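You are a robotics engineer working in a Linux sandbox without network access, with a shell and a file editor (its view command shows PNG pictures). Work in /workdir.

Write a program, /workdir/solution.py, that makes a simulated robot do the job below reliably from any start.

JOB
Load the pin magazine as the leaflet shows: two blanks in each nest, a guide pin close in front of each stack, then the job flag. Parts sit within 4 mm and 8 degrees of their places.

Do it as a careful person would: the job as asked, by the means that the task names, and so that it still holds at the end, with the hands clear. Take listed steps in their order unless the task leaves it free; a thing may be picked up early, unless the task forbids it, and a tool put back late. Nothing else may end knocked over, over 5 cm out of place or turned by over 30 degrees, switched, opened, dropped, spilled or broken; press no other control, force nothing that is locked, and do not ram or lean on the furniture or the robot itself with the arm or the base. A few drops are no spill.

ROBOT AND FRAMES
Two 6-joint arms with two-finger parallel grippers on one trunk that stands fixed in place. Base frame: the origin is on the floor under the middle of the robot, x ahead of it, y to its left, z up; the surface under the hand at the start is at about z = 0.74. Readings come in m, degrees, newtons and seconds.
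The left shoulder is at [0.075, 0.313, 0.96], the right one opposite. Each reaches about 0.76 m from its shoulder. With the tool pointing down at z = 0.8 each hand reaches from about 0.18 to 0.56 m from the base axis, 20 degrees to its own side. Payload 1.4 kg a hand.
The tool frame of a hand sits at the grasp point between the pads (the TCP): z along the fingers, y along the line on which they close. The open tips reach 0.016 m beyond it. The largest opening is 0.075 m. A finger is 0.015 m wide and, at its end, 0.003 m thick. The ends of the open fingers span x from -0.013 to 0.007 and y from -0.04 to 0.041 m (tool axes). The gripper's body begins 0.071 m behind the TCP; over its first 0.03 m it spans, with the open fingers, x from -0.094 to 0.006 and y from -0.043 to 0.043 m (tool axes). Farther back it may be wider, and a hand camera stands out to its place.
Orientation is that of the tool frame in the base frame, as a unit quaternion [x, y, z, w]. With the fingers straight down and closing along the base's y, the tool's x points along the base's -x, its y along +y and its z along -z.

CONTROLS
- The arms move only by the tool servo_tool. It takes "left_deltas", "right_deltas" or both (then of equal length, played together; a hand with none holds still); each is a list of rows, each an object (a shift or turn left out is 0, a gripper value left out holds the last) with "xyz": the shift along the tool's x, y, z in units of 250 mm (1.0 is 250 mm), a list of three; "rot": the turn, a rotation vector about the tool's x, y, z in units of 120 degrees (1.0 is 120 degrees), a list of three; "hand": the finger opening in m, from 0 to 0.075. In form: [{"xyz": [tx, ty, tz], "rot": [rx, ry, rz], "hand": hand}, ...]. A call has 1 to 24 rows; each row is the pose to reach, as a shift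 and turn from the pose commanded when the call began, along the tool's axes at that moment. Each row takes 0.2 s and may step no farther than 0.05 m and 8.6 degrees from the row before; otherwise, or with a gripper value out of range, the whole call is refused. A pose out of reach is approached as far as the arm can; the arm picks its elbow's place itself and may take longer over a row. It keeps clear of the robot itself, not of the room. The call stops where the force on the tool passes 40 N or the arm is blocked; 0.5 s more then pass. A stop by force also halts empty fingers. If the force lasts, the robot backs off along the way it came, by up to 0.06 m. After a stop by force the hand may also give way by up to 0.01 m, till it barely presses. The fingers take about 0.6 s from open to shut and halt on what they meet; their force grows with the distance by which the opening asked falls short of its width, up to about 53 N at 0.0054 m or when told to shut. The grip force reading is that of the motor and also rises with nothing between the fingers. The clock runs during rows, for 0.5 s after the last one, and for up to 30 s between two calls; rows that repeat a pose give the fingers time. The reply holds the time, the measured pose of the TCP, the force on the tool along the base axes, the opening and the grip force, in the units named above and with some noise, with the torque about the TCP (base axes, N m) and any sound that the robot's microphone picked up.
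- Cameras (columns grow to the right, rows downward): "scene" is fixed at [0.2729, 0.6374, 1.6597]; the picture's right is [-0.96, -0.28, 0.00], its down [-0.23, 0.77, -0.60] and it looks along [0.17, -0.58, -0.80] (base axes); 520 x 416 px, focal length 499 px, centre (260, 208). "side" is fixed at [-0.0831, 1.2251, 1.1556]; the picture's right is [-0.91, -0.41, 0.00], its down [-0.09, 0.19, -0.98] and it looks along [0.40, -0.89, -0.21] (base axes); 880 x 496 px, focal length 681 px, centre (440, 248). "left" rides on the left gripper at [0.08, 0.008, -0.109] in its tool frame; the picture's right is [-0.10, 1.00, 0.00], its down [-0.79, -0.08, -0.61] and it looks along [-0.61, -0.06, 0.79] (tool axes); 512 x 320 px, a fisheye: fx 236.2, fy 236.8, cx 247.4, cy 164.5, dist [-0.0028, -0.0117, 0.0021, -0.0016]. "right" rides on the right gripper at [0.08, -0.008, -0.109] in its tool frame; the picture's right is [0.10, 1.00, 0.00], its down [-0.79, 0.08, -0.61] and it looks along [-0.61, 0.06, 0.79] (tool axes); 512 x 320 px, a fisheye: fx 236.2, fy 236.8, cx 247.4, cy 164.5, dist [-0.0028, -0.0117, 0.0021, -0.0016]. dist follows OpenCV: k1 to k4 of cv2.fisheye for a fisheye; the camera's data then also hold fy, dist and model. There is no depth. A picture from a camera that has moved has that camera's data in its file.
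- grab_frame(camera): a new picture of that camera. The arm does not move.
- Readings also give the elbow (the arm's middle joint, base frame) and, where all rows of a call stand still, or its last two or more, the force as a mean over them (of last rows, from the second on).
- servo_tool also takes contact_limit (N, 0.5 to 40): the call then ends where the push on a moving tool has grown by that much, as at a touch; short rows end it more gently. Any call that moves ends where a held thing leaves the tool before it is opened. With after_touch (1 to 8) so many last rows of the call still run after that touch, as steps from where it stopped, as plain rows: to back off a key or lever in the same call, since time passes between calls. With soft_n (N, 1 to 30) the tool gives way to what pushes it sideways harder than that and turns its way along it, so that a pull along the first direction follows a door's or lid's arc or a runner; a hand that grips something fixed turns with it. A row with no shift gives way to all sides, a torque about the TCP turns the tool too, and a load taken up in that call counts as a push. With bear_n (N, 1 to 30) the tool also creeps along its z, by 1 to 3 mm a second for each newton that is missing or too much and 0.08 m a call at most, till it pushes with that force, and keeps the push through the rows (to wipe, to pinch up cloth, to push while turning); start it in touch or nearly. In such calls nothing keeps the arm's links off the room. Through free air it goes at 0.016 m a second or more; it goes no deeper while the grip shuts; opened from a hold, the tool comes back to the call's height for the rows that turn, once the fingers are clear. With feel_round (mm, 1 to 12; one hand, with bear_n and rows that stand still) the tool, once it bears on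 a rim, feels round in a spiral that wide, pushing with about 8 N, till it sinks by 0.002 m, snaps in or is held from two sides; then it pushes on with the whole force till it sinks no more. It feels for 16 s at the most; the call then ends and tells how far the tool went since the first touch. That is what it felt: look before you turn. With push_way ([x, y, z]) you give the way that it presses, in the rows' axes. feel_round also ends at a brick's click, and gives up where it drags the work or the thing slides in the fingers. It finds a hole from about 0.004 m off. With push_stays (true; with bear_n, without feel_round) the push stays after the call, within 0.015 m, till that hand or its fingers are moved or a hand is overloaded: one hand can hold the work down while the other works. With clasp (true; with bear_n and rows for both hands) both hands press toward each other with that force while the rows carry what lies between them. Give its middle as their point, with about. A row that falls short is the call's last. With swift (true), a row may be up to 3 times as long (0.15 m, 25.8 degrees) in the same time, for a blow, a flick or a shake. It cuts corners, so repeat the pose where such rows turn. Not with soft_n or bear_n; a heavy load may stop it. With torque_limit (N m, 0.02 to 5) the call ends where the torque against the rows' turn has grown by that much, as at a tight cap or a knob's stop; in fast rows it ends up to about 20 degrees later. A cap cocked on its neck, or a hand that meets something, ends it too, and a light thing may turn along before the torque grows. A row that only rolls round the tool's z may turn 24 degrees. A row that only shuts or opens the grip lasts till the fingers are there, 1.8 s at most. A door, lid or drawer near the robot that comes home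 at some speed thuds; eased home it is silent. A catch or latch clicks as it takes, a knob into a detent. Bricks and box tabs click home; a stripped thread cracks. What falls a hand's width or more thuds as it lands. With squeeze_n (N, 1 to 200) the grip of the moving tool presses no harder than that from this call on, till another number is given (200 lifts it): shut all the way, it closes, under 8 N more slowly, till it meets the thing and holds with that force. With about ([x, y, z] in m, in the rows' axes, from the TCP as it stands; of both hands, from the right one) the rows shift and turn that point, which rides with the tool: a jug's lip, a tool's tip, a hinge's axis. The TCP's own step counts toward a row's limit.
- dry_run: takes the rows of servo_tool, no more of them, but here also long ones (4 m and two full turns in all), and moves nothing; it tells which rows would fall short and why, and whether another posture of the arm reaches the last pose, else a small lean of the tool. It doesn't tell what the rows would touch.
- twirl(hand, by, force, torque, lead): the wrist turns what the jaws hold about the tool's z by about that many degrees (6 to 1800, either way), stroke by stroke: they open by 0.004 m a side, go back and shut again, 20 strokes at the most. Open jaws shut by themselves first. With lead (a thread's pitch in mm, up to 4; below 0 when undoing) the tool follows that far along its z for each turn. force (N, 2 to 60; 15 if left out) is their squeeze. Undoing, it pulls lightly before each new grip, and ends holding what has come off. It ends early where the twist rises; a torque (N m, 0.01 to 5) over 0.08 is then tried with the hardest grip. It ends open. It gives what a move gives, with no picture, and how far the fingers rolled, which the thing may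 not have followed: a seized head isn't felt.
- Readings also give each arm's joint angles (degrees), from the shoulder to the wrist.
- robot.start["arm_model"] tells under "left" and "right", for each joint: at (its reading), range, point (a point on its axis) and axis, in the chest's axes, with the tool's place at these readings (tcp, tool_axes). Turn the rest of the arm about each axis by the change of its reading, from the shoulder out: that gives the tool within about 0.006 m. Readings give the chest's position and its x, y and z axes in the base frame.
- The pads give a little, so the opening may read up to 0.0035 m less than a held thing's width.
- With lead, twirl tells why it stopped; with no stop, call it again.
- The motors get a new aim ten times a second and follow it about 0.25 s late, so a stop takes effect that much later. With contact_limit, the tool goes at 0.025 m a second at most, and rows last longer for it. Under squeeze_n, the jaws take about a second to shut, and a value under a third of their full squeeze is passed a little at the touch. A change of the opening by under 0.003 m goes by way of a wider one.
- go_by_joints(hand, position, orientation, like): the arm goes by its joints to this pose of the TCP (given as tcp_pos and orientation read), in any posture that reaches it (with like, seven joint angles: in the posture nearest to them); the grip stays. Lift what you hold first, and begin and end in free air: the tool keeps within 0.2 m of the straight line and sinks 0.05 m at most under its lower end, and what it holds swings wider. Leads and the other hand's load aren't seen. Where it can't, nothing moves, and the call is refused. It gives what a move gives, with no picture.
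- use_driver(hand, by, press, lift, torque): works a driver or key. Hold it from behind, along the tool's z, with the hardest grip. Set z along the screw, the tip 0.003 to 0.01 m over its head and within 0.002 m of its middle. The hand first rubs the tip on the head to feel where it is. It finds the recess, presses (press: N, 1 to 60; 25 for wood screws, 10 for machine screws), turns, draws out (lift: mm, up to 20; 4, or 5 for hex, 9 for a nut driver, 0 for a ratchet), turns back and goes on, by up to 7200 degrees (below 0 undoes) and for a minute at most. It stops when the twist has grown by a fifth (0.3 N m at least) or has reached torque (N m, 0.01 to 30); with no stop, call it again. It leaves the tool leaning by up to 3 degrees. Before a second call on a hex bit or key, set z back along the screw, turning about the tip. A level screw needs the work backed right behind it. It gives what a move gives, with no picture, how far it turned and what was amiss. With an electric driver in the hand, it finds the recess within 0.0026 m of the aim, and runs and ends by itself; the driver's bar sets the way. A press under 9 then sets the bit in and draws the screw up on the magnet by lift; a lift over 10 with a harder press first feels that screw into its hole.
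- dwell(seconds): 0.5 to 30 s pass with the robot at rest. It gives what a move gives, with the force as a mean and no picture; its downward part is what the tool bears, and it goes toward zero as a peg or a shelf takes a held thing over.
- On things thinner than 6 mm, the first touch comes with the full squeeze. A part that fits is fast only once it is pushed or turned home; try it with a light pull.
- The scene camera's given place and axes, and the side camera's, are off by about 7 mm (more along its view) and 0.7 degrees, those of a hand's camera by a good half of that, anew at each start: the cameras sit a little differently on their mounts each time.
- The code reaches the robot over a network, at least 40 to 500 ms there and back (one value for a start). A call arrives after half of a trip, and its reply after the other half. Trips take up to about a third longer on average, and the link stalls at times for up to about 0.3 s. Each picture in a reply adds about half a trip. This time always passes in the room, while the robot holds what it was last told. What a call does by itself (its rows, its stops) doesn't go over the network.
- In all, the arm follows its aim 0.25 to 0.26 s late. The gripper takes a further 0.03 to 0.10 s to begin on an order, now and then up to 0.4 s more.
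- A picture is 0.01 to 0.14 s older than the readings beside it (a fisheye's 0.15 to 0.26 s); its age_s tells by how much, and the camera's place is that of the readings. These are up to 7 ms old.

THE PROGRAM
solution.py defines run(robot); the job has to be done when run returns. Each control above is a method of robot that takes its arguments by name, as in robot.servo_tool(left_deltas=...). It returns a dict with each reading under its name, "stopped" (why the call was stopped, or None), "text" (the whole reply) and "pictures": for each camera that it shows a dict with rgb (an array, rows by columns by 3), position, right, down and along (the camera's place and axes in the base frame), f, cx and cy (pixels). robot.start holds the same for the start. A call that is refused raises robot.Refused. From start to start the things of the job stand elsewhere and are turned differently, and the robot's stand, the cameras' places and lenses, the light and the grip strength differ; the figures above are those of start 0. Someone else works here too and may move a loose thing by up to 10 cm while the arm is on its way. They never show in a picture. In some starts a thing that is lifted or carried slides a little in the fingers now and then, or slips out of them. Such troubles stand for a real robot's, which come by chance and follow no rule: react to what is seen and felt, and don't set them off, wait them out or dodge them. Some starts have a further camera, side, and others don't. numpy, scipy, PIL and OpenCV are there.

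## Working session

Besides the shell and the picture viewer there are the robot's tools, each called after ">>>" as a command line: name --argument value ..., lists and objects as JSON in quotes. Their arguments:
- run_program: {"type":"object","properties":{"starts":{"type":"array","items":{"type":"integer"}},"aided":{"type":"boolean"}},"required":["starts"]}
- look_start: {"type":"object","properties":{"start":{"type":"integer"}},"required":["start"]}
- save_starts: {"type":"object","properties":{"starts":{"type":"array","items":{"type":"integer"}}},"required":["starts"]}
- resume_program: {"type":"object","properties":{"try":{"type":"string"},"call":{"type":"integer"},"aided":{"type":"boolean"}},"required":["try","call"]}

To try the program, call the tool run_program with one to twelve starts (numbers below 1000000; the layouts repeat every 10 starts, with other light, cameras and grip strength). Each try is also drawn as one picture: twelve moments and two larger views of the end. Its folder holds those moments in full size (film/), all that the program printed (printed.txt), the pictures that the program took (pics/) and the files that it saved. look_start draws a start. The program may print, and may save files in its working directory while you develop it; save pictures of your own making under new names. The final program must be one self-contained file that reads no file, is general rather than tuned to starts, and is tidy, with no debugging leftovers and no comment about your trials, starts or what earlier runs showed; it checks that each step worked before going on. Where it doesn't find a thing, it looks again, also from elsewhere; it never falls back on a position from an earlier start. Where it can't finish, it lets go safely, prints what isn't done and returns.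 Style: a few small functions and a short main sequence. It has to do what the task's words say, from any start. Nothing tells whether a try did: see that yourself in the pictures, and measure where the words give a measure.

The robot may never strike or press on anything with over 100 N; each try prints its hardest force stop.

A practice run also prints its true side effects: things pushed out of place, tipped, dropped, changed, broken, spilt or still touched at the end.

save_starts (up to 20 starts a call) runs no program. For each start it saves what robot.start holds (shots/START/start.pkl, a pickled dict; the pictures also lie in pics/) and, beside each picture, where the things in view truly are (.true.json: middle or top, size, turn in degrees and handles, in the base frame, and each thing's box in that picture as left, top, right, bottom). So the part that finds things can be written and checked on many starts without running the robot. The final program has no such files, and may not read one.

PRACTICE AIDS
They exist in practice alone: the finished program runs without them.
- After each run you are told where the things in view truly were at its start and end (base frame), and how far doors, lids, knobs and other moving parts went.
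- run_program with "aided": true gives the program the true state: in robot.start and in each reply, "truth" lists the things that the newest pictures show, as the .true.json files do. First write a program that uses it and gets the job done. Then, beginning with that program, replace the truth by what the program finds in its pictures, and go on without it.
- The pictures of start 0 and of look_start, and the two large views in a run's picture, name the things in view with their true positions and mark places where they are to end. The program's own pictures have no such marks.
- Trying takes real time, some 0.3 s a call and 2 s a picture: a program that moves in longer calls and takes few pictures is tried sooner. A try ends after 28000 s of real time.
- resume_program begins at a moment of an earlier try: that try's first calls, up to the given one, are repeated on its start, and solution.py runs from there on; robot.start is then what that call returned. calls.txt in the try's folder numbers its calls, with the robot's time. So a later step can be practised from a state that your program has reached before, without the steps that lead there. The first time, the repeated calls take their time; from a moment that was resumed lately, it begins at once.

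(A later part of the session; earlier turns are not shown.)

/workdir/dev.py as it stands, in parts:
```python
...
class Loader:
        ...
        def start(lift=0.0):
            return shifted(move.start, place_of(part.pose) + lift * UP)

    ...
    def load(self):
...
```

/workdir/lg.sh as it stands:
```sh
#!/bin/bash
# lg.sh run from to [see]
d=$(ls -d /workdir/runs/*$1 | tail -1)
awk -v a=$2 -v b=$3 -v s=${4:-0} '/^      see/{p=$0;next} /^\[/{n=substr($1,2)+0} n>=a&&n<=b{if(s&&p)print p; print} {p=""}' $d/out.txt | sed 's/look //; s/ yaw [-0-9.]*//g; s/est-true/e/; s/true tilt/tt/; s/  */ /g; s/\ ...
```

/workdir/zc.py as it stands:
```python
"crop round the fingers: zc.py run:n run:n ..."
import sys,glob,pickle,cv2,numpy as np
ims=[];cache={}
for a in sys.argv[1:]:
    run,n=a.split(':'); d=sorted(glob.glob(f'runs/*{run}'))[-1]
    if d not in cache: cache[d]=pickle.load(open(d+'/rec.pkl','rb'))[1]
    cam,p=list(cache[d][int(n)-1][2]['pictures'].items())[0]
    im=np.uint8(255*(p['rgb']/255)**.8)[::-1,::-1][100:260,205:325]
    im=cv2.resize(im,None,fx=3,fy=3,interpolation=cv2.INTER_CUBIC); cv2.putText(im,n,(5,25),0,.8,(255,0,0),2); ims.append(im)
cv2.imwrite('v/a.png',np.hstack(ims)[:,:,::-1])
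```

View /workdir/v/a.png

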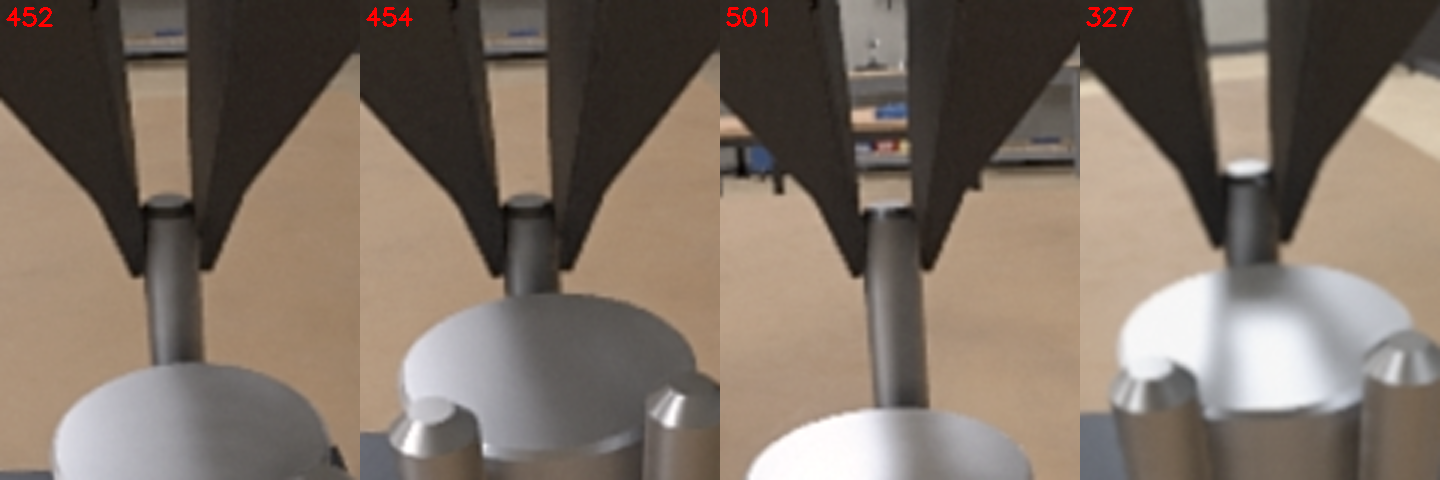

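```bash
cd /workdir && ./lg.sh 015_start27 497 512 1 220; ./lg.sh 015_start27 524 535 1 220; sed -n 1,308p src/1_geometry.py | grep -n -A14 "^PIN\|^def solid_hides\|^HOLE\|^PLATE" | head -120
```

```text
 see (3.9) (2.2) (6.5) (2.3) (1.9) (4.7) (6.5) (3.5) ma0.82/0.4/57 gu0.87/0.2/39 la0.91/0.9/45 sm0.94/1.0/34 sm1.00/0.7/15
[499] left est [129.4 -21.5 79.9] tilt 0.5 | e [0.3 1.4 -28.1] tt 1 F [-5.2 -0.8 -1.6]
 see ma0.83/1.5/118 RISE-11.0 la1.00/0.8/44 sm0.91/1.2/54 sm0.86/0.6/21
[501] left est [129.4 -21.5 42.6] tilt 0.3 | e [0.2 1.4 -39.4] tt 0 F [1. -0.5 0.1]
[501] depth -0.8 [0.3 0.1 -27.4]
 see ma0.87/1.1/39 gu0.87/1.6/15 la0.87/1.2/39 sm0.93/1.0/28
[504] left est [129.2 -21.4 52.3] tilt 0.3 | e [-0.1 0.5 0.3] tt 0 F [2.2 -0.1 -1.]
[504] MOVE the guide pin of nest 2 left 2.0 pitch 45 spin -180 tip [-1.4 0. 77.] off [0. 0. 6.]
 see ma0.85/1.8/92 ra1.00/1.4/43 gu0.92/0.7/60 gu0.88/0.7/24 jo1.00/0.7/27
[507] left est [45.4 288.7 52.] tilt 0.3 | e [0.1 2. -0.] tt 0 F [2.9 1.3 0.]
 see ma0.86/1.4/93 ra1.00/0.8/54 gu0.95/0.4/62 gu0.92/0.7/36 jo0.97/0.9/29
[509] left est [45.5 288.7 52.] tilt 0.3 | e [0.2 2. -0.] tt 0 F [0.3 -1.8 1.6]
 see (2.0) (1.4) (1.1) (1.1) (0.8) ma!0.76/1.6/360 ma0.74/1.6/360 gu0.95/0.3/37 sm1.00/1.7/34 la0.95/1.1/63 sm0.98/0.7/50 sm1.00/0.7/20
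[527] left est [-42.7 -6.1 75.5] tilt 0.5 | e [-0.7 -0.2 -0.5] tt 1 F [-1.1 0.4 -1.5]
 see ma0.86/1.0/449 RISE-14.5 sm0.96/2.6/28 la0.90/0.8/67 sm0.95/0.8/43 sm0.86/0.7/37
[529] left est [-42.9 -5.6 43.5] tilt 0.2 | e [0. -0.7 -14.5] tt 0 F [0.4 -1.5 1.4]
[529] depth -0.8 [-0.1 -0.1 -26.5]
 see ma!0.76/1.6/242 ma0.76/1.7/242 gu0.93/0.2/14 sm1.00/0.6/21 la0.93/0.9/57 sm0.97/1.4/39
[532] left est [-43.1 -5.4 51.9] tilt 0.1 | e [-0.1 0.4 -0.1] tt 0 F [-0.2 0.5 -1.8]
[532] MOVE the guide pin of nest 3 left 1.5 pitch 35 spin -180 tip [-2.6 0. 77.] off [0. 0. 6.]
 see ma0.88/1.4/265 ra1.00/1.7/86 gu0.98/0.4/54 jo1.00/0.6/38 sm0.93/0.4/14 sm0.93/0.8/28 sm0.70/0.2/20
[535] left est [-7.6 215.7 52.] tilt 0.1 | e [0.3 1.2 -0.] tt 0 F [1.6 0.3 -1.1]
109:PLATE, HOLE_FLOOR, BLANK_HEIGHT = 24, 6, 32
110-BACK_ROW, INNER_ROW, OUTER_ROW, FLAG_ROW = 36.8, -5.4, -21.4, -35
111:HOLE_RADIUS = 6.4 * MM
112-RACK_HOLES = np.array([(x, y, HOLE_FLOOR) for x, y in ((-45, -25), (0, -25), (45, -25), (-45, 25), (45, 25))]) * MM
113-
114-MAGAZINE = Shape(
115-    "magazine", "black",
116-    [box((0, 0, 2), 356, 110, PLATE - 2)]
117-    + [rod((x + side, BACK_ROW, HOLE_FLOOR), 11.85, 92, (4, 4)) for x in NESTS for side in (-17, 17)],
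118-    np.array([(x, y, PLATE - 0.5) for x, y in [*product(NESTS, (INNER_ROW, OUTER_ROW)), (0, FLAG_ROW)]]) * MM)
119-RACK = Shape("rack", "blue", [box((0, 0, 0), 134, 94, 26)])
120-LARGE = Shape("large blank", "metal", [rod((0, 0, 0), 50, BLANK_HEIGHT, (1.2, 1.2))], (), (12, 20, 24), 1.7)
121-SMALL = Shape("small blank", "metal", [rod((0, 0, 0), 35.9, BLANK_HEIGHT, (1.2, 1.2))], (), (12, 20, 24), 0.9)
122:PIN = Shape("guide pin", "metal", [rod((0, 0, 0), 11.85, 92, (2.5, 2.3))], (), (70, 77), 0.7)
123-FLAG = Shape("job flag", "yellow", [rod((0, 0, 0), 12, 36.5, (2, 3)), box((0, 0, 36.5), 29.4, 10.8, 33)],
124-             (), (46, 55), 0.2)
125-BEAM = box((70, 0, 810), 230, 860, 72)
126-
127-# A finger in the tool's axes: at each z its thickness and the x of its slanted edge.
128-FINGER_Z = np.array([-55, -36, -24, -18, -10, -5, 4, 16]) * MM
129-FINGER_THICKNESS = np.array([23.8, 17.5, 12.3, 9.7, 7.5, 6.1, 4.75, 2.6]) * MM
130-FINGER_SLANT = np.array([-94, -50, -33.2, -29.5, -24.6, -21.3, -15.4, -4]) * MM
131-TIP = np.array([6.5, 0, 16]) * MM
132-TIP_CORNERS = np.array([TIP, (FINGER_SLANT[-1], 0, TIP[2])])
133-PAD = np.array([0, 0, 6]) * MM
134-WIDEST = 75 * MM
135-
136-
--
222:def solid_hides(solid, eye, points):
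223-    """Whether the solid, a little widened, lies between the eye and each point."""
224-    start, ray, half = eye - solid.foot, points - eye + 1e-9, solid.half + 1.5 * MM
225-    slabs = np.sort([(np.r_[-half, -MM] - start) / ray, (np.r_[half, solid.height - MM] - start) / ray], 0)
226-    enter, leave = slabs[0].max(1), slabs[1].min(1)
227-    if solid.is_round:
228-        square, along = (ray[:, :2] ** 2).sum(1), ray[:, :2] @ start[:2]
229-        root = np.sqrt(np.maximum(along ** 2 - square * (start[:2] @ start[:2] - half[0] ** 2), 0))
230-        enter, leave = np.maximum(enter, (-along - root) / square), np.minimum(leave, (root - along) / square)
231-    return (enter < leave) & (enter < 1) & (leave > 0)
232-
233-
234-# ---------------------------------------------------------------- outlines
235-# An outline has one row for each edge point: place, tangent, outward direction and polarity
236-# (1: brighter outside, -1: darker outside, 0: any change of colour).
```

```bash
cd /workdir && python zc.py 015_start27:481 015_start27:499 015_start27:529 015_start27:554 && ./lg.sh 015_start27 468 499 1 200; grep -l RISE runs/*/out.txt | while read f; do echo -n "$f "; awk '/^      see/{p=$0;next} /^\[/{ if (p ~ /RISE/) {match(p,/RISE[-0-9.]*/); printf "%s%s ", $1, substr(p,RSTART+4,RLENGTH-4)}; p=""}' $f; echo; done
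```

```text
 see gu0.95/0.5/91
[469] left est [127.7 -29.2 170.8] tilt 4.0 | e [0.5 1.5 0.8] tt 4 F [-7.4 -0.2 -3.3]
 see ma!0.75/1.3/96 ma0.74/1.3/96 gu0.96/0.2/46 la0.98/0.8/48 sm0.88/1.8/48
[471] left est [126.7 -30.4 81.6] tilt 0.6 | e [-0.4 1.4 0.6] tt 1 F [-6.9 -0.3 -1.8]
 see (7.4) (3.5) (1.6) (1.9) (5.7) (4.5) (3.6) (1.6) ma!0.80/0.8/148 ma0.79/0.9/148 RISE-28.5 la1.00/0.7/53 sm0.95/1.5/55 sm0.88/1.1/25
[481] left est [124.8 -20.6 42.6] tilt 1.4 | e [-0.4 1.8 -28.4] tt 1 F [-7.8 1.3 -2.4]
 see (19.9) (8.4) (1.4) (2.4) (3.8) (1.5) (5.5) (4.1) ma0.81/1.3/63 gu0.87/0.3/39 la0.91/1.1/45 sm0.91/0.5/35 sm1.00/0.3/14
[490] left est [131.8 -21.3 78.5] tilt 1.1 | e [0.7 1.8 -28.5] tt 1 F [-6.2 0. -2.7]
 see (3.9) (2.2) (6.5) (2.3) (1.9) (4.7) (6.5) (3.5) ma0.82/0.4/57 gu0.87/0.2/39 la0.91/0.9/45 sm0.94/1.0/34 sm1.00/0.7/15
[499] left est [129.4 -21.5 79.9] tilt 0.5 | e [0.3 1.4 -28.1] tt 1 F [-5.2 -0.8 -1.6]
runs/015_start23/out.txt [327]-25.0 [352]-24.0 
runs/015_start27/out.txt [454]-16.0 [481]-28.5 [501]-11.0 [529]-14.5 [554]-20.5 
runs/025_start24/out.txt [42]-9.0 
```

View /workdir/v/a.png

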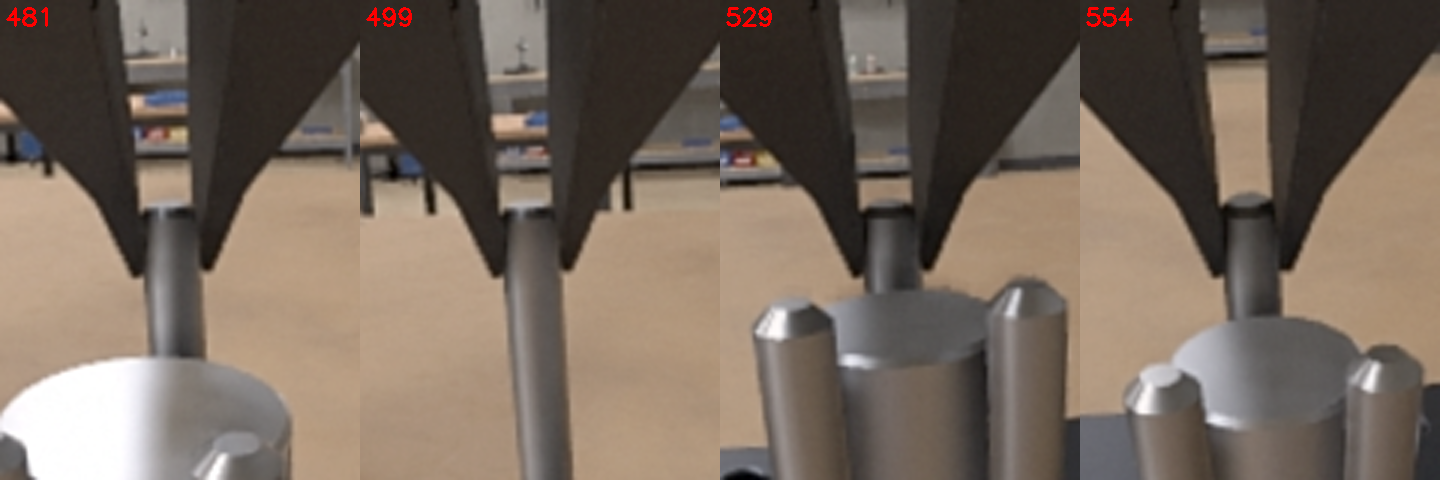

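```bash
cd /workdir && export OMP_NUM_THREADS=1 OPENBLAS_NUM_THREADS=1 && cat t13.py; python t13.py 015_start27 left 468 499 | cut -c1-200; cat src/4_plan.py
```

```text
from dev import *
import pickle,sys,glob
d=sorted(glob.glob(f'runs/*{sys.argv[1]}'))[-1]; start,log=pickle.load(open(d+'/rec.pkl','rb')); moves,_=pickle.load(open(d+'/dbg.pkl','rb'))
side=sys.argv[2]; L=Linkage(start,side); M={m[1]:m for m in moves if m[0]==side}
np.set_printoptions(precision=1,suppress=True,linewidth=220)
for n in range(int(sys.argv[3]),int(sys.argv[4])+1):
    name,k,a=log[n-1]
    if f'{side}_tcp_pos' not in a: print(n,name,{c:(p['age_s'],np.round(p['position'],4)*1e3) for c,p in a['pictures'].items()},[(t['name'],t['centre']) for t in a.get('truth',[]) if t['centre'][2]>.82]); continue
    q=np.array(a[f'{side}_joint angles'])[JOINTS]; rows=k.get(f'{side}_deltas',[])
    print(n,len(rows),'t',a['time'],'tcp',np.array(a[f'{side}_tcp_pos'])*1e3,'q',q,'want-q',(M[n][3]/DEG-q) if n in M else '', 'dr',M[n][4]/DEG if n in M else '','F',a[f'{side}_ft_force'], a['text'].split('\n')[0][:150] if 'done' not in a['text'].split('\n')[0] else '')
468 17 t 801.2 tcp [620.4 171.8 964.6] q [  4.6  55.7  33.6  62.2  48.1 -59.3] want-q [-0.1  2.5 -4.6  2.1 -0.3 -0.1] dr [ 0.  -0.4 -0.8  0.4 -0.3  0.2] F [-7.4, -0.2, -3.3] time: 801.2
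469 grab_frame {'left': (0.221, array([584. , 302. , 976.9]))} [('guide pin', [0.624, 0.168, 0.91]), ('leaflet', [0.91, 0.207, 0.873])]
470 8 t 803.8 tcp [624.2 172.3 874.7] q [  4.5  63.5  37.6  57.   47.6 -62.5] want-q [-0.   0.2 -0.6  0.2 -0.1 -0.2] dr [-0.   0.7 -1.8  1.1 -0.5  0.1] F [-6.9, -0.3, -1.8] time: 803.8
471 grab_frame {'left': (0.205, array([594.2, 303.6, 891.5]))} [('guide pin', [0.624, 0.167, 0.821]), ('leaflet', [0.91, 0.207, 0.873])]
472 4 t 806.0 tcp [626.6 179.2 878. ] q [  3.8  63.7  36.6  57.9  47.4 -64. ] want-q [-0.1 -0.4  2.5 -1.8  0.1  0.3] dr [-0.   0.8 -1.8  1.1 -0.5  0. ] F [1.8, -0.4, -0.3] time: 806.0
473 3 t 807.3 tcp [624.  180.5 864.5] q [  3.9  64.7  37.1  57.8  48.2 -64.1] want-q [-0.1 -0.2 -0.5  0.2  0.1 -0. ] dr [-0.   0.7 -0.7  0.2 -0.5  0.2] F [-6.2, 0.8, -1.0] time: 807.3
474 3 t 808.6 tcp [625.1 180.9 866.5] q [  3.8  64.8  36.4  58.3  48.2 -64.5] want-q [ 0.1 -0.5  0.8 -0.4 -0.  -0.3] dr [-0.1  0.6 -0.9  0.3 -0.4  0.1] F [4.6, -0.1, -0.1] time: 808.6
475 3 t 809.9 tcp [624.7 180.8 866.4] q [  3.8  64.7  36.7  58.1  48.2 -64.5] want-q [ 0.  -0.1 -0.3  0.2 -0.  -0.2] dr [-0.   0.4 -0.6  0.1 -0.4  0. ] F [-1.3, -0.6, -2.0] time: 809.9
476 3 t 811.1 tcp [628.6 180.8 874.4] q [  3.8  64.7  35.1  58.6  48.2 -64.5] want-q [ 0.  -0.   1.4 -0.4 -0.   0. ] dr [-0.   0.4 -0.7  0.2 -0.4 -0.1] F [-5.4, 0.2, -1.1] time: 811.1
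477 3 t 812.4 tcp [626.2 181.2 860.8] q [  3.8  65.2  36.9  57.4  48.2 -64.5] want-q [-0.  -0.5 -0.5  0.9 -0.   0. ] dr [-0.   0.3 -0.1 -0.1 -0.4 -0.1] F [2.1, 0.0, 0.7] time: 812.4
478 3 t 813.6 tcp [624.5 180.4 862.8] q [  3.9  64.4  38.2  56.9  48.2 -64.5] want-q [-0.1 -0.  -1.3  1.1  0.   0. ] dr [-0.   0.1 -0.4  0.3 -0.4 -0.1] F [6.1, -0.2, -0.7] time: 813.6
479 3 t 814.9 tcp [625.6 180.3 870.4] q [  3.9  63.7  37.9  57.   48.2 -63.9] want-q [-0.   0.1  0.3 -0.  -0.  -0.2] dr [-0.1  0.1 -1.   0.8 -0.4 -0.1] F [7.5, 0.0, 0.3] time: 814.9
480 3 t 816.1 tcp [622.3 181.1 864. ] q [  3.9  64.2  38.2  57.6  48.2 -64.4] want-q [-0.  -0.3 -0.2 -0.5 -0.   0.3] dr [-0.1  0.2 -0.8  0.7 -0.4 -0.2] F [-7.8, 1.3, -2.4] time: 816.1
481 grab_frame {'left': (0.219, array([593.3, 312.1, 883.6]))} [('leaflet', [0.91, 0.207, 0.873])]
482 3 t 818.0 tcp [619.  181.8 889.6] q [  3.7  61.1  38.5  59.1  48.3 -62.8] want-q [ 0.1 -0.5 -0.3 -0.5  0.2  0.3] dr [-0.   0.1 -1.   0.4 -0.4 -0.1] F [0.4, -0.1, -2.2] time: 818.0
483 3 t 819.2 tcp [623.1 182.  898.3] q [  3.7  60.9  37.3  59.1  48.3 -62.9] want-q [ 0.   0.2 -0.1  0.   0.1  0.1] dr [-0.  -0.2 -1.1  0.2 -0.3  0.1] F [-2.7, 0.7, -2.0] time: 819.2
484 3 t 820.5 tcp [625.2 181.4 895.1] q [  3.7  61.1  37.8  58.1  48.3 -62.9] want-q [-0.  -0.1 -0.4  0.9 -0.   0. ] dr [ 0.  -0.1 -1.2  0.1 -0.3  0.1] F [1.4, -0.2, 0.1] time: 820.5
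485 3 t 821.7 tcp [624.2 181.4 902.7] q [  3.8  60.8  36.7  59.4  48.3 -62.9] want-q [-0.1  0.2  0.7 -0.4 -0.   0. ] dr [-0.  -0.1 -1.4  0.5 -0.3  0.1] F [-6.1, 0.2, -1.1] time: 821.7
486 3 t 823.0 tcp [623.7 181.9 894.6] q [  3.7  61.5  37.   59.2  48.3 -63.2] want-q [ 0.1 -0.2 -0.3  0.3 -0.   0.1] dr [-0.   0.1 -1.1  0.3 -0.3  0.1] F [-0.8, 0.3, -0.2] time: 823.0
487 3 t 824.2 tcp [626.1 180.9 904.5] q [  3.8  61.5  35.   60.   48.3 -62.1] want-q [-0.1 -0.1  1.6 -0.7 -0.  -0.3] dr [ 0.   0.  -1.2  0.4 -0.3  0.1] F [6.5, 0.1, 0.1] time: 824.2
488 3 t 825.6 tcp [622.4 181.3 893. ] q [  3.8  62.5  35.1  60.7  48.3 -62.7] want-q [-0.  -0.3 -0.1 -0.3 -0.   0.1] dr [-0.   0.  -0.5  0.  -0.3  0. ] F [-6.9, -1.3, -1.4] time: 825.6
489 3 t 826.8 tcp [627.2 181.1 900.8] q [  3.8  62.6  33.5  60.7  48.3 -62.7] want-q [-0.  -0.1  1.   0.1 -0.   0. ] dr [-0.  -0.1 -0.6 -0.2 -0.3  0. ] F [-6.2, 0.0, -2.7] time: 826.8
490 grab_frame {'left': (0.228, array([594.8, 311.7, 918. ]))} [('guide pin', [0.627, 0.176, 0.847]), ('leaflet', [0.91, 0.207, 0.873])]
491 3 t 828.5 tcp [626.6 181.  897.9] q [  3.7  62.9  33.5  60.9  48.1 -62.8] want-q [ 0.1 -0.3  0.7 -0.1  0.1  0.1] dr [-0.  -0.1 -0.2 -0.2 -0.3  0. ] F [1.8, -0.4, 0.4] time: 828.5
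492 3 t 829.8 tcp [621.9 181.  890. ] q [  3.8  63.1  34.5  61.2  48.1 -63.1] want-q [-0.1 -0.2 -1.   0.3 -0.  -0.2] dr [-0.  -0.3  0.2 -0.2 -0.2  0.1] F [4.3, -0.4, -0.1] time: 829.8
493 3 t 831.2 tcp [624.  180.6 900.6] q [  3.8  62.8  33.   62.   48.2 -63. ] want-q [-0.   0.3  0.1 -0.3 -0.1 -0.1] dr [-0.  -0.4 -0.3 -0.1 -0.3 -0. ] F [-2.3, -0.1, -1.2] time: 831.2
494 3 t 832.4 tcp [626.3 180.9 896.4] q [  3.8  63.1  33.6  60.9  48.2 -63. ] want-q [ 0.   0.1 -0.6  0.8 -0.   0. ] dr [-0.  -0.2 -0.3 -0.3 -0.3 -0.1] F [-1.9, -0.6, -1.0] time: 832.4
495 3 t 833.7 tcp [622.9 181.5 892. ] q [  3.7  63.   34.4  61.1  48.2 -63. ] want-q [ 0.1  0.  -1.1  0.4 -0.   0. ] dr [-0.  -0.1 -0.5  0.  -0.3 -0.1] F [-1.7, 0.5, -2.1] time: 833.7
496 3 t 834.9 tcp [627.4 180.4 905.8] q [  3.8  62.6  32.5  61.4  48.2 -62.4] want-q [-0.1  0.4  1.  -0.2 -0.  -0. ] dr [-0.  -0.1 -1.   0.2 -0.3 -0.1] F [-5.4, -0.3, -2.0] time: 834.9
497 3 t 836.2 tcp [623.6 181.1 893.2] q [  3.8  63.5  33.1  61.8  48.2 -63.1] want-q [-0.  -0.1 -0.5  0.1 -0.   0.3] dr [-0.   0.1 -0.6  0.  -0.3 -0.1] F [-2.3, -0.2, -1.5] time: 836.2
498 3 t 837.4 tcp [626.2 180.9 902.6] q [  3.7  63.2  31.9  62.2  48.2 -62.4] want-q [ 0.1  0.3  0.6 -0.3 -0.  -0.2] dr [-0.   0.  -0.8  0.  -0.3  0. ] F [-5.2, -0.8, -1.6] time: 837.4
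499 grab_frame {'left': (0.206, array([593.6, 311.5, 920. ]))} [('guide pin', [0.625, 0.176, 0.848]), ('leaflet', [0.91, 0.207, 0.873])]

# ---------------------------------------------------------------- choosing grips

# Start and end are the part's poses on its parent and on the seat's; grip is the tool's pose on the part.
Move = namedtuple("Move", "cost arm part grip start seat end slides", defaults=(False,))
# Start is the tool's pose from the part's place, sweep the changes of the joints, end the part's pose after it.
Nudge = namedtuple("Nudge", "cost arm part start sweep end")

PITCHES = np.array([0, 12, 24, 35, 45, 52, 56, 59, 61, 63, 90, 115, 135]) * DEG
SPINS = frame(turn=np.outer(np.arange(0, 360, 10) * DEG, UP))
PICK_GAP, RELEASE_GAP = 20 * MM, 9 * MM
RELAY_COST = 4


def width_of(shape, grip):
    solid = shape.solids[-1]
    return 2 * (solid.half[0] if solid.is_round else solid.half @ abs(grip[:2, 1]).round())


def jaw_points(shape, grip, gap):
    """Points on the hand as it opens by the gap round a part."""
    width = width_of(shape, grip)
    return np.vstack([hand_points(width + gap), finger_points(width, 1), finger_points(width, -1)])


def grips_of(shape, lying=False, pasts=(6,)):
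    """Costs and poses of the tool on a part, with the fingertips some mm past its axis."""
    costs, grips = [], []
    for quarter, pitch, (shallow, height), past in product(
            range(4 if shape is FLAG else 1), PITCHES[lying | (PITCHES < 1.2)], enumerate(shape.tip_heights), pasts):
        turn = hand_turn(0, pitch)
        corners = apply(turn, TIP_CORNERS)
        grip = shifted(turn, (past * MM - corners[:, 0].max(), 0, height * MM - corners[:, 2].min()))
        costs.append(0.7 * shallow + min(3 * (pitch - 32 * DEG) ** 2, 1) + (pasts[0] - past) / 3)
        grips.append(frame(turn=quarter * np.pi / 2 * UP) @ grip)
    return np.array(costs), np.array(grips)


def likenesses(shape, pose):
    """Costs and poses that all describe a part as the given pose does."""
    poses = pose[None] if shape is FLAG else pose @ SPINS
    if is_lying(pose) and shape is not FLAG:
        poses = np.vstack([poses, poses @ frame(shape.solids[0].height * UP, np.pi * X)])
    return 20 * poses[:, 2, 1] ** 2 * (shape is not FLAG), poses


def ends_of(seat):
    """Costs and poses in which a part may be let go at a seat."""
    costs, poses = likenesses(seat.shape, seat.pose)
    if seat.shape is FLAG:
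        return np.array([0, 3.0 * RELAY_COST]), seat.pose @ SPINS[::len(SPINS) // 2]
    if in_hole(seat):
        return costs, shifted(poses, 6 * MM * UP)
    if not is_blank(seat.shape) or seat.parent.shape is not MAGAZINE:
        return costs, poses
    rim, ways = seat.shape.solids[0].half[0] * X, [(0, 0, 0), (2, 0, 7), (5, 7, 7), (7, 13, 0)]
    poses = [shifted(poses @ frame(-rim, -lean * DEG * Y) @ frame(rim), -short * MM * Y) for _, short, lean in ways]
    return np.repeat([way[0] for way in ways], len(costs)), np.vstack(poses)


def reach_cost(arm, tools):
    """How near each pose brings the arm to its joint limits; infinite if out of reach."""
    costs = np.full(tools.shape[:-2], np.inf)
    near = norm(level(place_of(tools) - 0.16 * tools[..., :3, 2]) - arm.linkage.base, axis=-1) < 0.62
    near &= tools[..., 2, 2] < -0.2
    if near.any():
        angles = arm.solve(tools[near])
        miss = norm(pose_gap(tools[near], arm.poses_at(angles)) / spread(1, 1), axis=-1)
        margin = np.minimum(angles - arm.linkage.low, arm.linkage.high - angles)
        strain = (ramp(margin, 15 * DEG, 0) ** 2).sum(-1) + 0.1 * angles[:, 5] ** 2
        costs[near] = np.where(miss < 1, strain, np.inf)
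    return costs


def room_cost(clearance):
    return np.where(clearance > MM, 6 * MM / np.clip(clearance, MM, 12 * MM) - 0.5, np.inf)


def best_holds(arm, shape, grips, parent, choices, gap, skip, shifts=np.zeros((1, 3))):
    """For each grip, the cost and the pose of the part that suits the arm best among the choices."""
    tools = shifted((parent.pose @ choices[1] @ grips[:, None])[:, :, None], shifts)
    costs = choices[0] + reach_cost(arm, tools).max(2)
    for grip, row, row_tools in zip(grips, costs, tools):
        points, best = jaw_points(shape, grip, gap), np.inf
        for batch in np.array_split(np.argsort(row), 1 + len(row) // 12):
            batch = batch[row[batch] < best]
            if len(batch):
                row[batch] += room_cost(arm.scene.clearance(row_tools[batch], points, skip).min(1))
                best = min(best, row[batch].min())
    return costs.min(1), choices[1][costs.argmin(1)]


def free_spots(scene, arms, count):
    """Places on the table with room round them, within reach of both arms."""
    spots = lattice(np.arange(0.3, 0.58, 0.025), np.arange(-0.35, 0.36, 0.025), [TABLE])
    room = scene.distance(spots + 0.01 * UP, enough=0.11)
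    reach = np.max([norm(level(spots) - arm.linkage.base, axis=1) for arm in arms], 0)
    score, found = np.where(room > 0.055, 3 * room - reach, -np.inf), []
    while len(found) < count and score.max() > -np.inf:
        found.append(spots[score.argmax()])
        score[norm(spots - found[-1], axis=1) < 0.08] = -np.inf
    return found


def side_seats(scene, arms, part):
    """Free places where a part can be set down to be gripped anew."""
    shape, spots = part.shape, free_spots(scene, arms, 6)
    poses = [frame(spot) for spot in spots if is_blank(shape)]
    if is_lying(part.pose):
        poses += [frame(spot, yaw * DEG * UP) @ laid_down(shape)[0]
                  for spot, yaw in product(spots[:4], range(0, 360 if shape is FLAG else 180, 45))]
    return ([Seat("a free spot", shape, scene.table, pose) for pose in poses]
            + [seat for seat in scene.hole_seats(shape) if scene.is_free(seat, [part], 4 * MM)])


def stack_of(scene, part):
    """The part, with the blank that it stands on or that stands on it."""
    return [body for body in scene.bodies if body is part
            or body.shape is part.shape and norm(level(place_of(body.pose - part.pose))) < 3 * MM]


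def slides(scene, arms, part, seat):
    """Moves that shift a standing blank a short way; for that the very fingertips will do."""
    costs, grips = grips_of(part.shape, pasts=(6, 0))
    shift = level(place_of(seat.parent.pose @ seat.pose - part.pose))
    for arm in arms:
        holds = best_holds(arm, part.shape, grips, part.parent, likenesses(part.shape, part.local), RELEASE_GAP,
                           stack_of(scene, part), np.outer([0, 1], shift))
        for cost, grip, start in zip(costs + holds[0], grips, holds[1]):
            end = inv(seat.parent.pose) @ shifted(part.parent.pose @ start, shift)
            yield Move(cost, arm, part, grip, start, seat, end, True)


def nudges(scene, arms, part):
    """Turns of the wrist that sweep a far blank nearer with the edge of one finger. The hand is rolled for
    that: with the camera underneath it could not be held flat enough."""
    place, radius = place_of(part.pose), part.shape.solids[0].half[0]
    arm = min(arms, key=lambda arm: norm(place - arm.linkage.base))
    for pitch, roll, side, hook in product((60, 70, 78), (60, 85), (-1, 1), (-5, 0, 8, 16)):
        axes = frame(turn=(bearing(place - arm.linkage.base) + side * hook * DEG) * UP)
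        hand = hand_turn(0, pitch * DEG) @ frame(turn=side * roll * DEG * UP) @ frame(side * WIDEST / 2 * Y - TIP)
        tips = lattice(np.arange(5, 18, 2) * MM, [-side * (radius + 5 * MM)], [19 * MM])
        starts = axes @ shifted(hand, tips)
        costs = 4 * RELAY_COST - 0.3 * (hook + tips[:, 0] / MM) + reach_cost(arm, shifted(starts, place))
        start, sweep = starts[costs.argmin()], np.outer(np.arange(0, 21, 2) * -side * DEG, np.eye(6)[4])
        tools = arm.poses_at(arm.solve(shifted(start, place)) + sweep)
        passed = level(place_of(tools @ inv(start) @ axes @ frame((10 * MM, -side * 5 * MM, 0)))) + TABLE * UP
        room = min(scene.clearance(tools, hand_points(WIDEST), [part]).min(),
                   scene.distance(passed + 0.01 * UP, [part], 0.05).min() - radius)
        yield Nudge(costs.min() + room_cost(room - 3 * MM), arm, part, start, sweep, frame(passed[-1]))


def carries(scene, arms, parts, seat):
    """Rounds of moves for like parts: to the seat if there is one, to a side seat, and nearer to an arm."""
    shape, lying, held = parts[0].shape, is_lying(parts[0].pose), parts[0].parent in arms
    costs, grips = grips_of(shape, lying, (3.5,) if lying and not is_blank(shape) else (6,))
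    if held:
        costs, grips = np.r_[0, costs], np.vstack([inv(parts[0].local)[None], grips])
        picks = {(parts[0].parent, parts[0]): (np.r_[0, np.inf + costs[1:]], [None] * len(grips))}
    else:
        picks = {(arm, part): best_holds(arm, shape, grips, part.parent, likenesses(shape, resting(part)),
                                         PICK_GAP, [part]) for arm, part in product(arms, parts)}

    def ends(goal, gap):
        skip = parts if len(parts) == 1 else []
        return {arm: best_holds(arm, shape, grips, goal.parent, ends_of(goal), gap, skip) for arm in arms}

    def moves(goal, goal_ends, extra):
        return [Move(cost, arm, part, grip, start, goal, end) for (arm, part), (pick, starts) in picks.items()
                for cost, grip, start, end in zip(costs + pick + goal_ends[arm][0] + extra, grips, starts,
                                                  goal_ends[arm][1])]

    final = ends(seat, RELEASE_GAP) if seat else dict.fromkeys(arms, (0, None))
    yield moves(seat, final, 0) if seat else []
    found = []
    for side_seat in side_seats(scene, arms, parts[0]):
        between = ends(side_seat, PICK_GAP)
        # From a lying seat it is enough that the part can be stood up.
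        enough = np.where(is_lying(side_seat.pose) & (grips[:, 2, 2] < -0.3), 3 * RELAY_COST, np.inf)
        onward = min((costs + between[arm][0] + np.minimum(final[arm][0], enough)).min() for arm in arms)
        found += moves(side_seat, between, RELAY_COST + onward)
    yield [move for move in found if scene.is_free(move.seat, [move.part])]
    if is_blank(shape) and not lying:
        near = [part for (_, part), (pick, _) in picks.items() if pick.min() < 1]
        yield [move for part in parts if part not in near for move in nudges(scene, arms, part)]


def cheapest(rounds, random, variety):
    """The best move from rounds of ever more roundabout ones; variety keeps a failed move from being repeated."""
    best = None
    for moves in rounds:
        moves = [move._replace(cost=move.cost + variety * random.random()) for move in moves if move.cost < np.inf]
        best = min(moves + [best] * bool(best), key=lambda move: move.cost, default=None)
        if best and best.cost < RELAY_COST + 1:
            break
    return best
```

```bash
cd /workdir && export OMP_NUM_THREADS=1 OPENBLAS_NUM_THREADS=1 && cat > t27.py <<'E'
import glob,pickle,numpy as np
np.set_printoptions(precision=2,suppress=True,linewidth=200)
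R=[]
for d in sorted(glob.glob('runs/01[2-9]*')+glob.glob('runs/02*')):
    try: M,_=pickle.load(open(d+'/dbg.pkl','rb'))
    except Exception: continue
    last={}
    for side,n,free,want,dr,ways,q,held in M:
        if free and side in last and abs(want-last[side]).max()<.03: R.append(np.r_[q[2],want-q]*57.3)
        last[side]=q
R=np.array(R)
for a,b in zip((20,30,35,40,45,50,55,60,70,90),(30,35,40,45,50,55,60,70,90,180)):
    m=(R[:,0]>=a)&(R[:,0]<b); print(a,b,m.sum(),R[m,1:].std(0) if m.any() else '')
E
python t27.py; python - <<'E'
import pickle
s=pickle.load(open('/workdir/shots/0/start.pkl','rb')); print(s['arm_model']['left']['range'])
E
```

```text
20 30 253 [0.07 0.65 1.26 1.   0.18 0.17]
30 35 197 [0.06 0.46 0.95 0.73 0.16 0.17]
35 40 157 [0.06 0.29 0.69 0.53 0.17 0.14]
40 45 228 [0.06 0.18 0.51 0.38 0.12 0.15]
45 50 98 [0.06 0.16 0.42 0.34 0.1  0.14]
50 55 126 [0.06 0.2  0.36 0.39 0.15 0.12]
55 60 120 [0.06 0.18 0.24 0.29 0.1  0.13]
60 70 115 [0.07 0.12 0.21 0.25 0.11 0.13]
70 90 523 [0.06 0.14 0.16 0.28 0.11 0.14]
90 180 690 [0.07 0.13 0.15 0.63 0.11 0.13]
[[-148.0, 173.0], [-88.0, 118.0], [0.0, 0.0], [2.0, 175.0], [-88.0, 88.0], [2.0, 178.0], [-118.0, 118.0]]
```

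```bash
cd /workdir && export OMP_NUM_THREADS=1 OPENBLAS_NUM_THREADS=1 && cp -r src src_v4 && cat tp2.py && python tp2.py 'range(10)' > v/plan_old.txt; cat v/plan_old.txt | cut -c1-260
```

```text
from tp import *
def desc(m):
    if isinstance(m,Nudge): return f'NUDGE{m.cost:.1f} p{np.degrees(np.arccos(-m.start[2,2])):.0f} {(place_of(m.end-m.part.pose)*1e3).round()}'
    e=m.end@m.grip; tc=apply(m.grip,TIP_CORNERS); off=norm((m.end-m.seat.pose)[:2,3])
    return f"{m.arm.side[0]}{m.cost:.1f} p{np.degrees(np.arccos(-m.grip[2,2])):.0f}h{tc[:,2].min()*1e3:.0f}s{wrapped(bearing(e[:3,1])-np.pi)/DEG:.0f}"+(f" off{off*1e3:.0f}" if off>1e-4 else '')+('' if m.seat.name.startswith('the') else f' {m.seat.name}{m.seat.pose[:2,3].round(2)}')+(' FLIP' if m.part.shape is FLAG and m.end[0,0]<0 else '')+(f' SLIDE{tc[:,0].max()*1e3:.0f}' if m.slides else '')+' LY'*is_lying(m.seat.pose).item()
def loader(s):
    L=Loader.__new__(Loader); L.scene,L.arms=world(s); L.tries=Counter(); return L
def fill(L,seat,o):
    for k in range(7):
        m=cheapest(L.moves_for(L.parts_for(seat),seat),L.scene.belief.random,0)
        if not m:
            o.append('FAIL'); return False
        if isinstance(m,Nudge):
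            o.append(desc(m)); m.part.put(m.part.parent,m.end,spread(1,1)); continue
        o.append(desc(m)); off=level(place_of(m.end-m.seat.pose))*(is_blank(seat.shape) and not is_lying(m.seat.pose))
        m.part.put(m.seat.parent,shifted(m.seat.pose,off),spread(1,1))
        if L.scene.occupant(seat)[1]<.5: return True
if __name__=='__main__':
  for s in eval(sys.argv[1]):
    L=loader(s); o=[]; t0=time.time()
    for seat in L.scene.seats:
        if not fill(L,seat,o): break
    print(s,round(time.time()-t0),' | '.join(o),flush=True)
0 19 l0.1 p35h12s0 | r0.0 p35h12s0 | r0.9 p45h12s0 | r0.9 p45h12s0 | r0.2 p45h12s0 | r0.0 p35h12s0 | r0.9 p45h12s0 | l0.9 p45h12s0 | l1.1 p35h77s0 | l1.2 p35h77s0 | l1.1 p35h77s0 | l1.1 p35h77s0 | l0.1 p35h46s0
1 15 r0.1 p35h12s0 | r0.0 p35h12s0 | r0.9 p45h12s0 | r0.9 p45h12s0 | r0.2 p45h12s0 | r0.4 p52h12s0 | r0.9 p45h12s0 | r0.9 p45h12s0 | l1.1 p35h77s0 | r1.8 p59h77s0 | l1.1 p35h77s0 | l1.4 p45h77s-20 | l0.2 p45h46s0
2 18 r4.3 p52h12s30 off0 | r0.8 p35h12s10 | r1.5 p0h12s-180 | r1.6 p0h12s-180 | r4.3 p52h12s30 off0 | r0.8 p35h12s10 | r1.9 p0h12s-180 | r3.6 p45h12s10 | l1.2 p35h77s10 | l1.1 p35h77s0 | l1.1 p35h77s0 | l1.1 p35h77s0 | l0.1 p35h46s0
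3 25 r0.0 p35h12s0 | r5.4 p59h20s-30 off0 | r0.9 p45h12s0 | r3.2 p52h12s-10 off0 | r0.0 p35h12s0 | r5.4 p59h20s-30 off0 | r0.9 p45h12s0 | r3.2 p52h12s-10 off0 | l1.6 p35h77s-180 | l2.6 p56h77s-150 | l1.5 p35h77s-20 | l1.8 p45h77s-170 | l1.4 p12h46s0
4 20 r0.0 p35h12s0 | r0.2 p45h12s0 | r0.9 p45h12s0 | r0.9 p45h12s0 | r0.2 p45h12s0 | NUDGE12.2 p78 [-11.  55.   0.] | r3.8 p61h24s0 | r0.9 p45h12s0 | r1.6 p52h12s0 | l1.2 p35h77s0 | r1.2 p45h77s0 | l1.1 p35h77s0 | r1.4 p52h77s0 | l0.3 p45h46s0
5 23 r0.0 p35h12s0 | r0.4 p52h12s-10 | r0.9 p45h12s0 | r0.9 p45h12s0 | r0.0 p35h12s0 | r1.0 p56h12s0 | r0.9 p45h12s0 | r0.9 p45h12s0 | l1.4 p35h77s0 | l4.4 p63h77s-140 | l1.3 p35h77s0 | l1.5 p45h77s-20 | l0.3 p24h46s-90
6 21 l0.0 p35h12s0 | r0.1 p35h12s0 | l0.9 p45h12s0 | r0.9 p45h12s0 | r2.0 p56h12s20 | r0.2 p45h12s0 | r1.2 p52h12s0 | r0.9 p45h12s0 | l1.1 p35h77s0 | l1.1 p35h77s0 | l1.1 p35h77s0 | l1.1 p35h77s0 | l0.0 p35h46s0
7 34 r0.1 p35h12s0 | l6.2 p52h12s-40 off7 | l4.0 p45h12s-40 SLIDE0 | r1.1 p52h12s0 | r4.8 p56h20s-10 off0 | r0.1 p35h12s0 | r10.4 p52h12s-60 a free spot[ 0.48 -0.05] | l6.0 p45h12s-40 off7 | l4.1 p52h12s-40 SLIDE0 | r1.1 p52h12s0 | r5.1 p59h20s-10 off0 | l1.5 
8 24 l0.2 p45h12s0 | r0.5 p35h12s0 | l2.9 p59h20s0 | r1.5 p45h12s0 | r4.8 p56h12s30 off0 | r0.5 p35h12s0 | r4.9 p35h12s-40 a free spot[0.38 0.08] | l0.9 p45h12s0 | r1.5 p45h12s0 | l1.2 p45h77s0 | l1.1 p35h77s0 | l1.1 p35h77s0 | l1.1 p35h77s0 | l0.0 p35h46s0
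9 18 l0.2 p45h12s0 | r0.1 p35h12s0 | r1.2 p52h12s0 | r0.9 p45h12s0 | r2.4 p56h12s20 | r0.4 p52h12s0 | r1.2 p52h12s0 | r0.9 p45h12s0 | l1.1 p35h77s0 | l1.1 p35h77s0 | l1.1 p35h77s0 | l1.1 p35h77s0 | l0.0 p35h46s0
```

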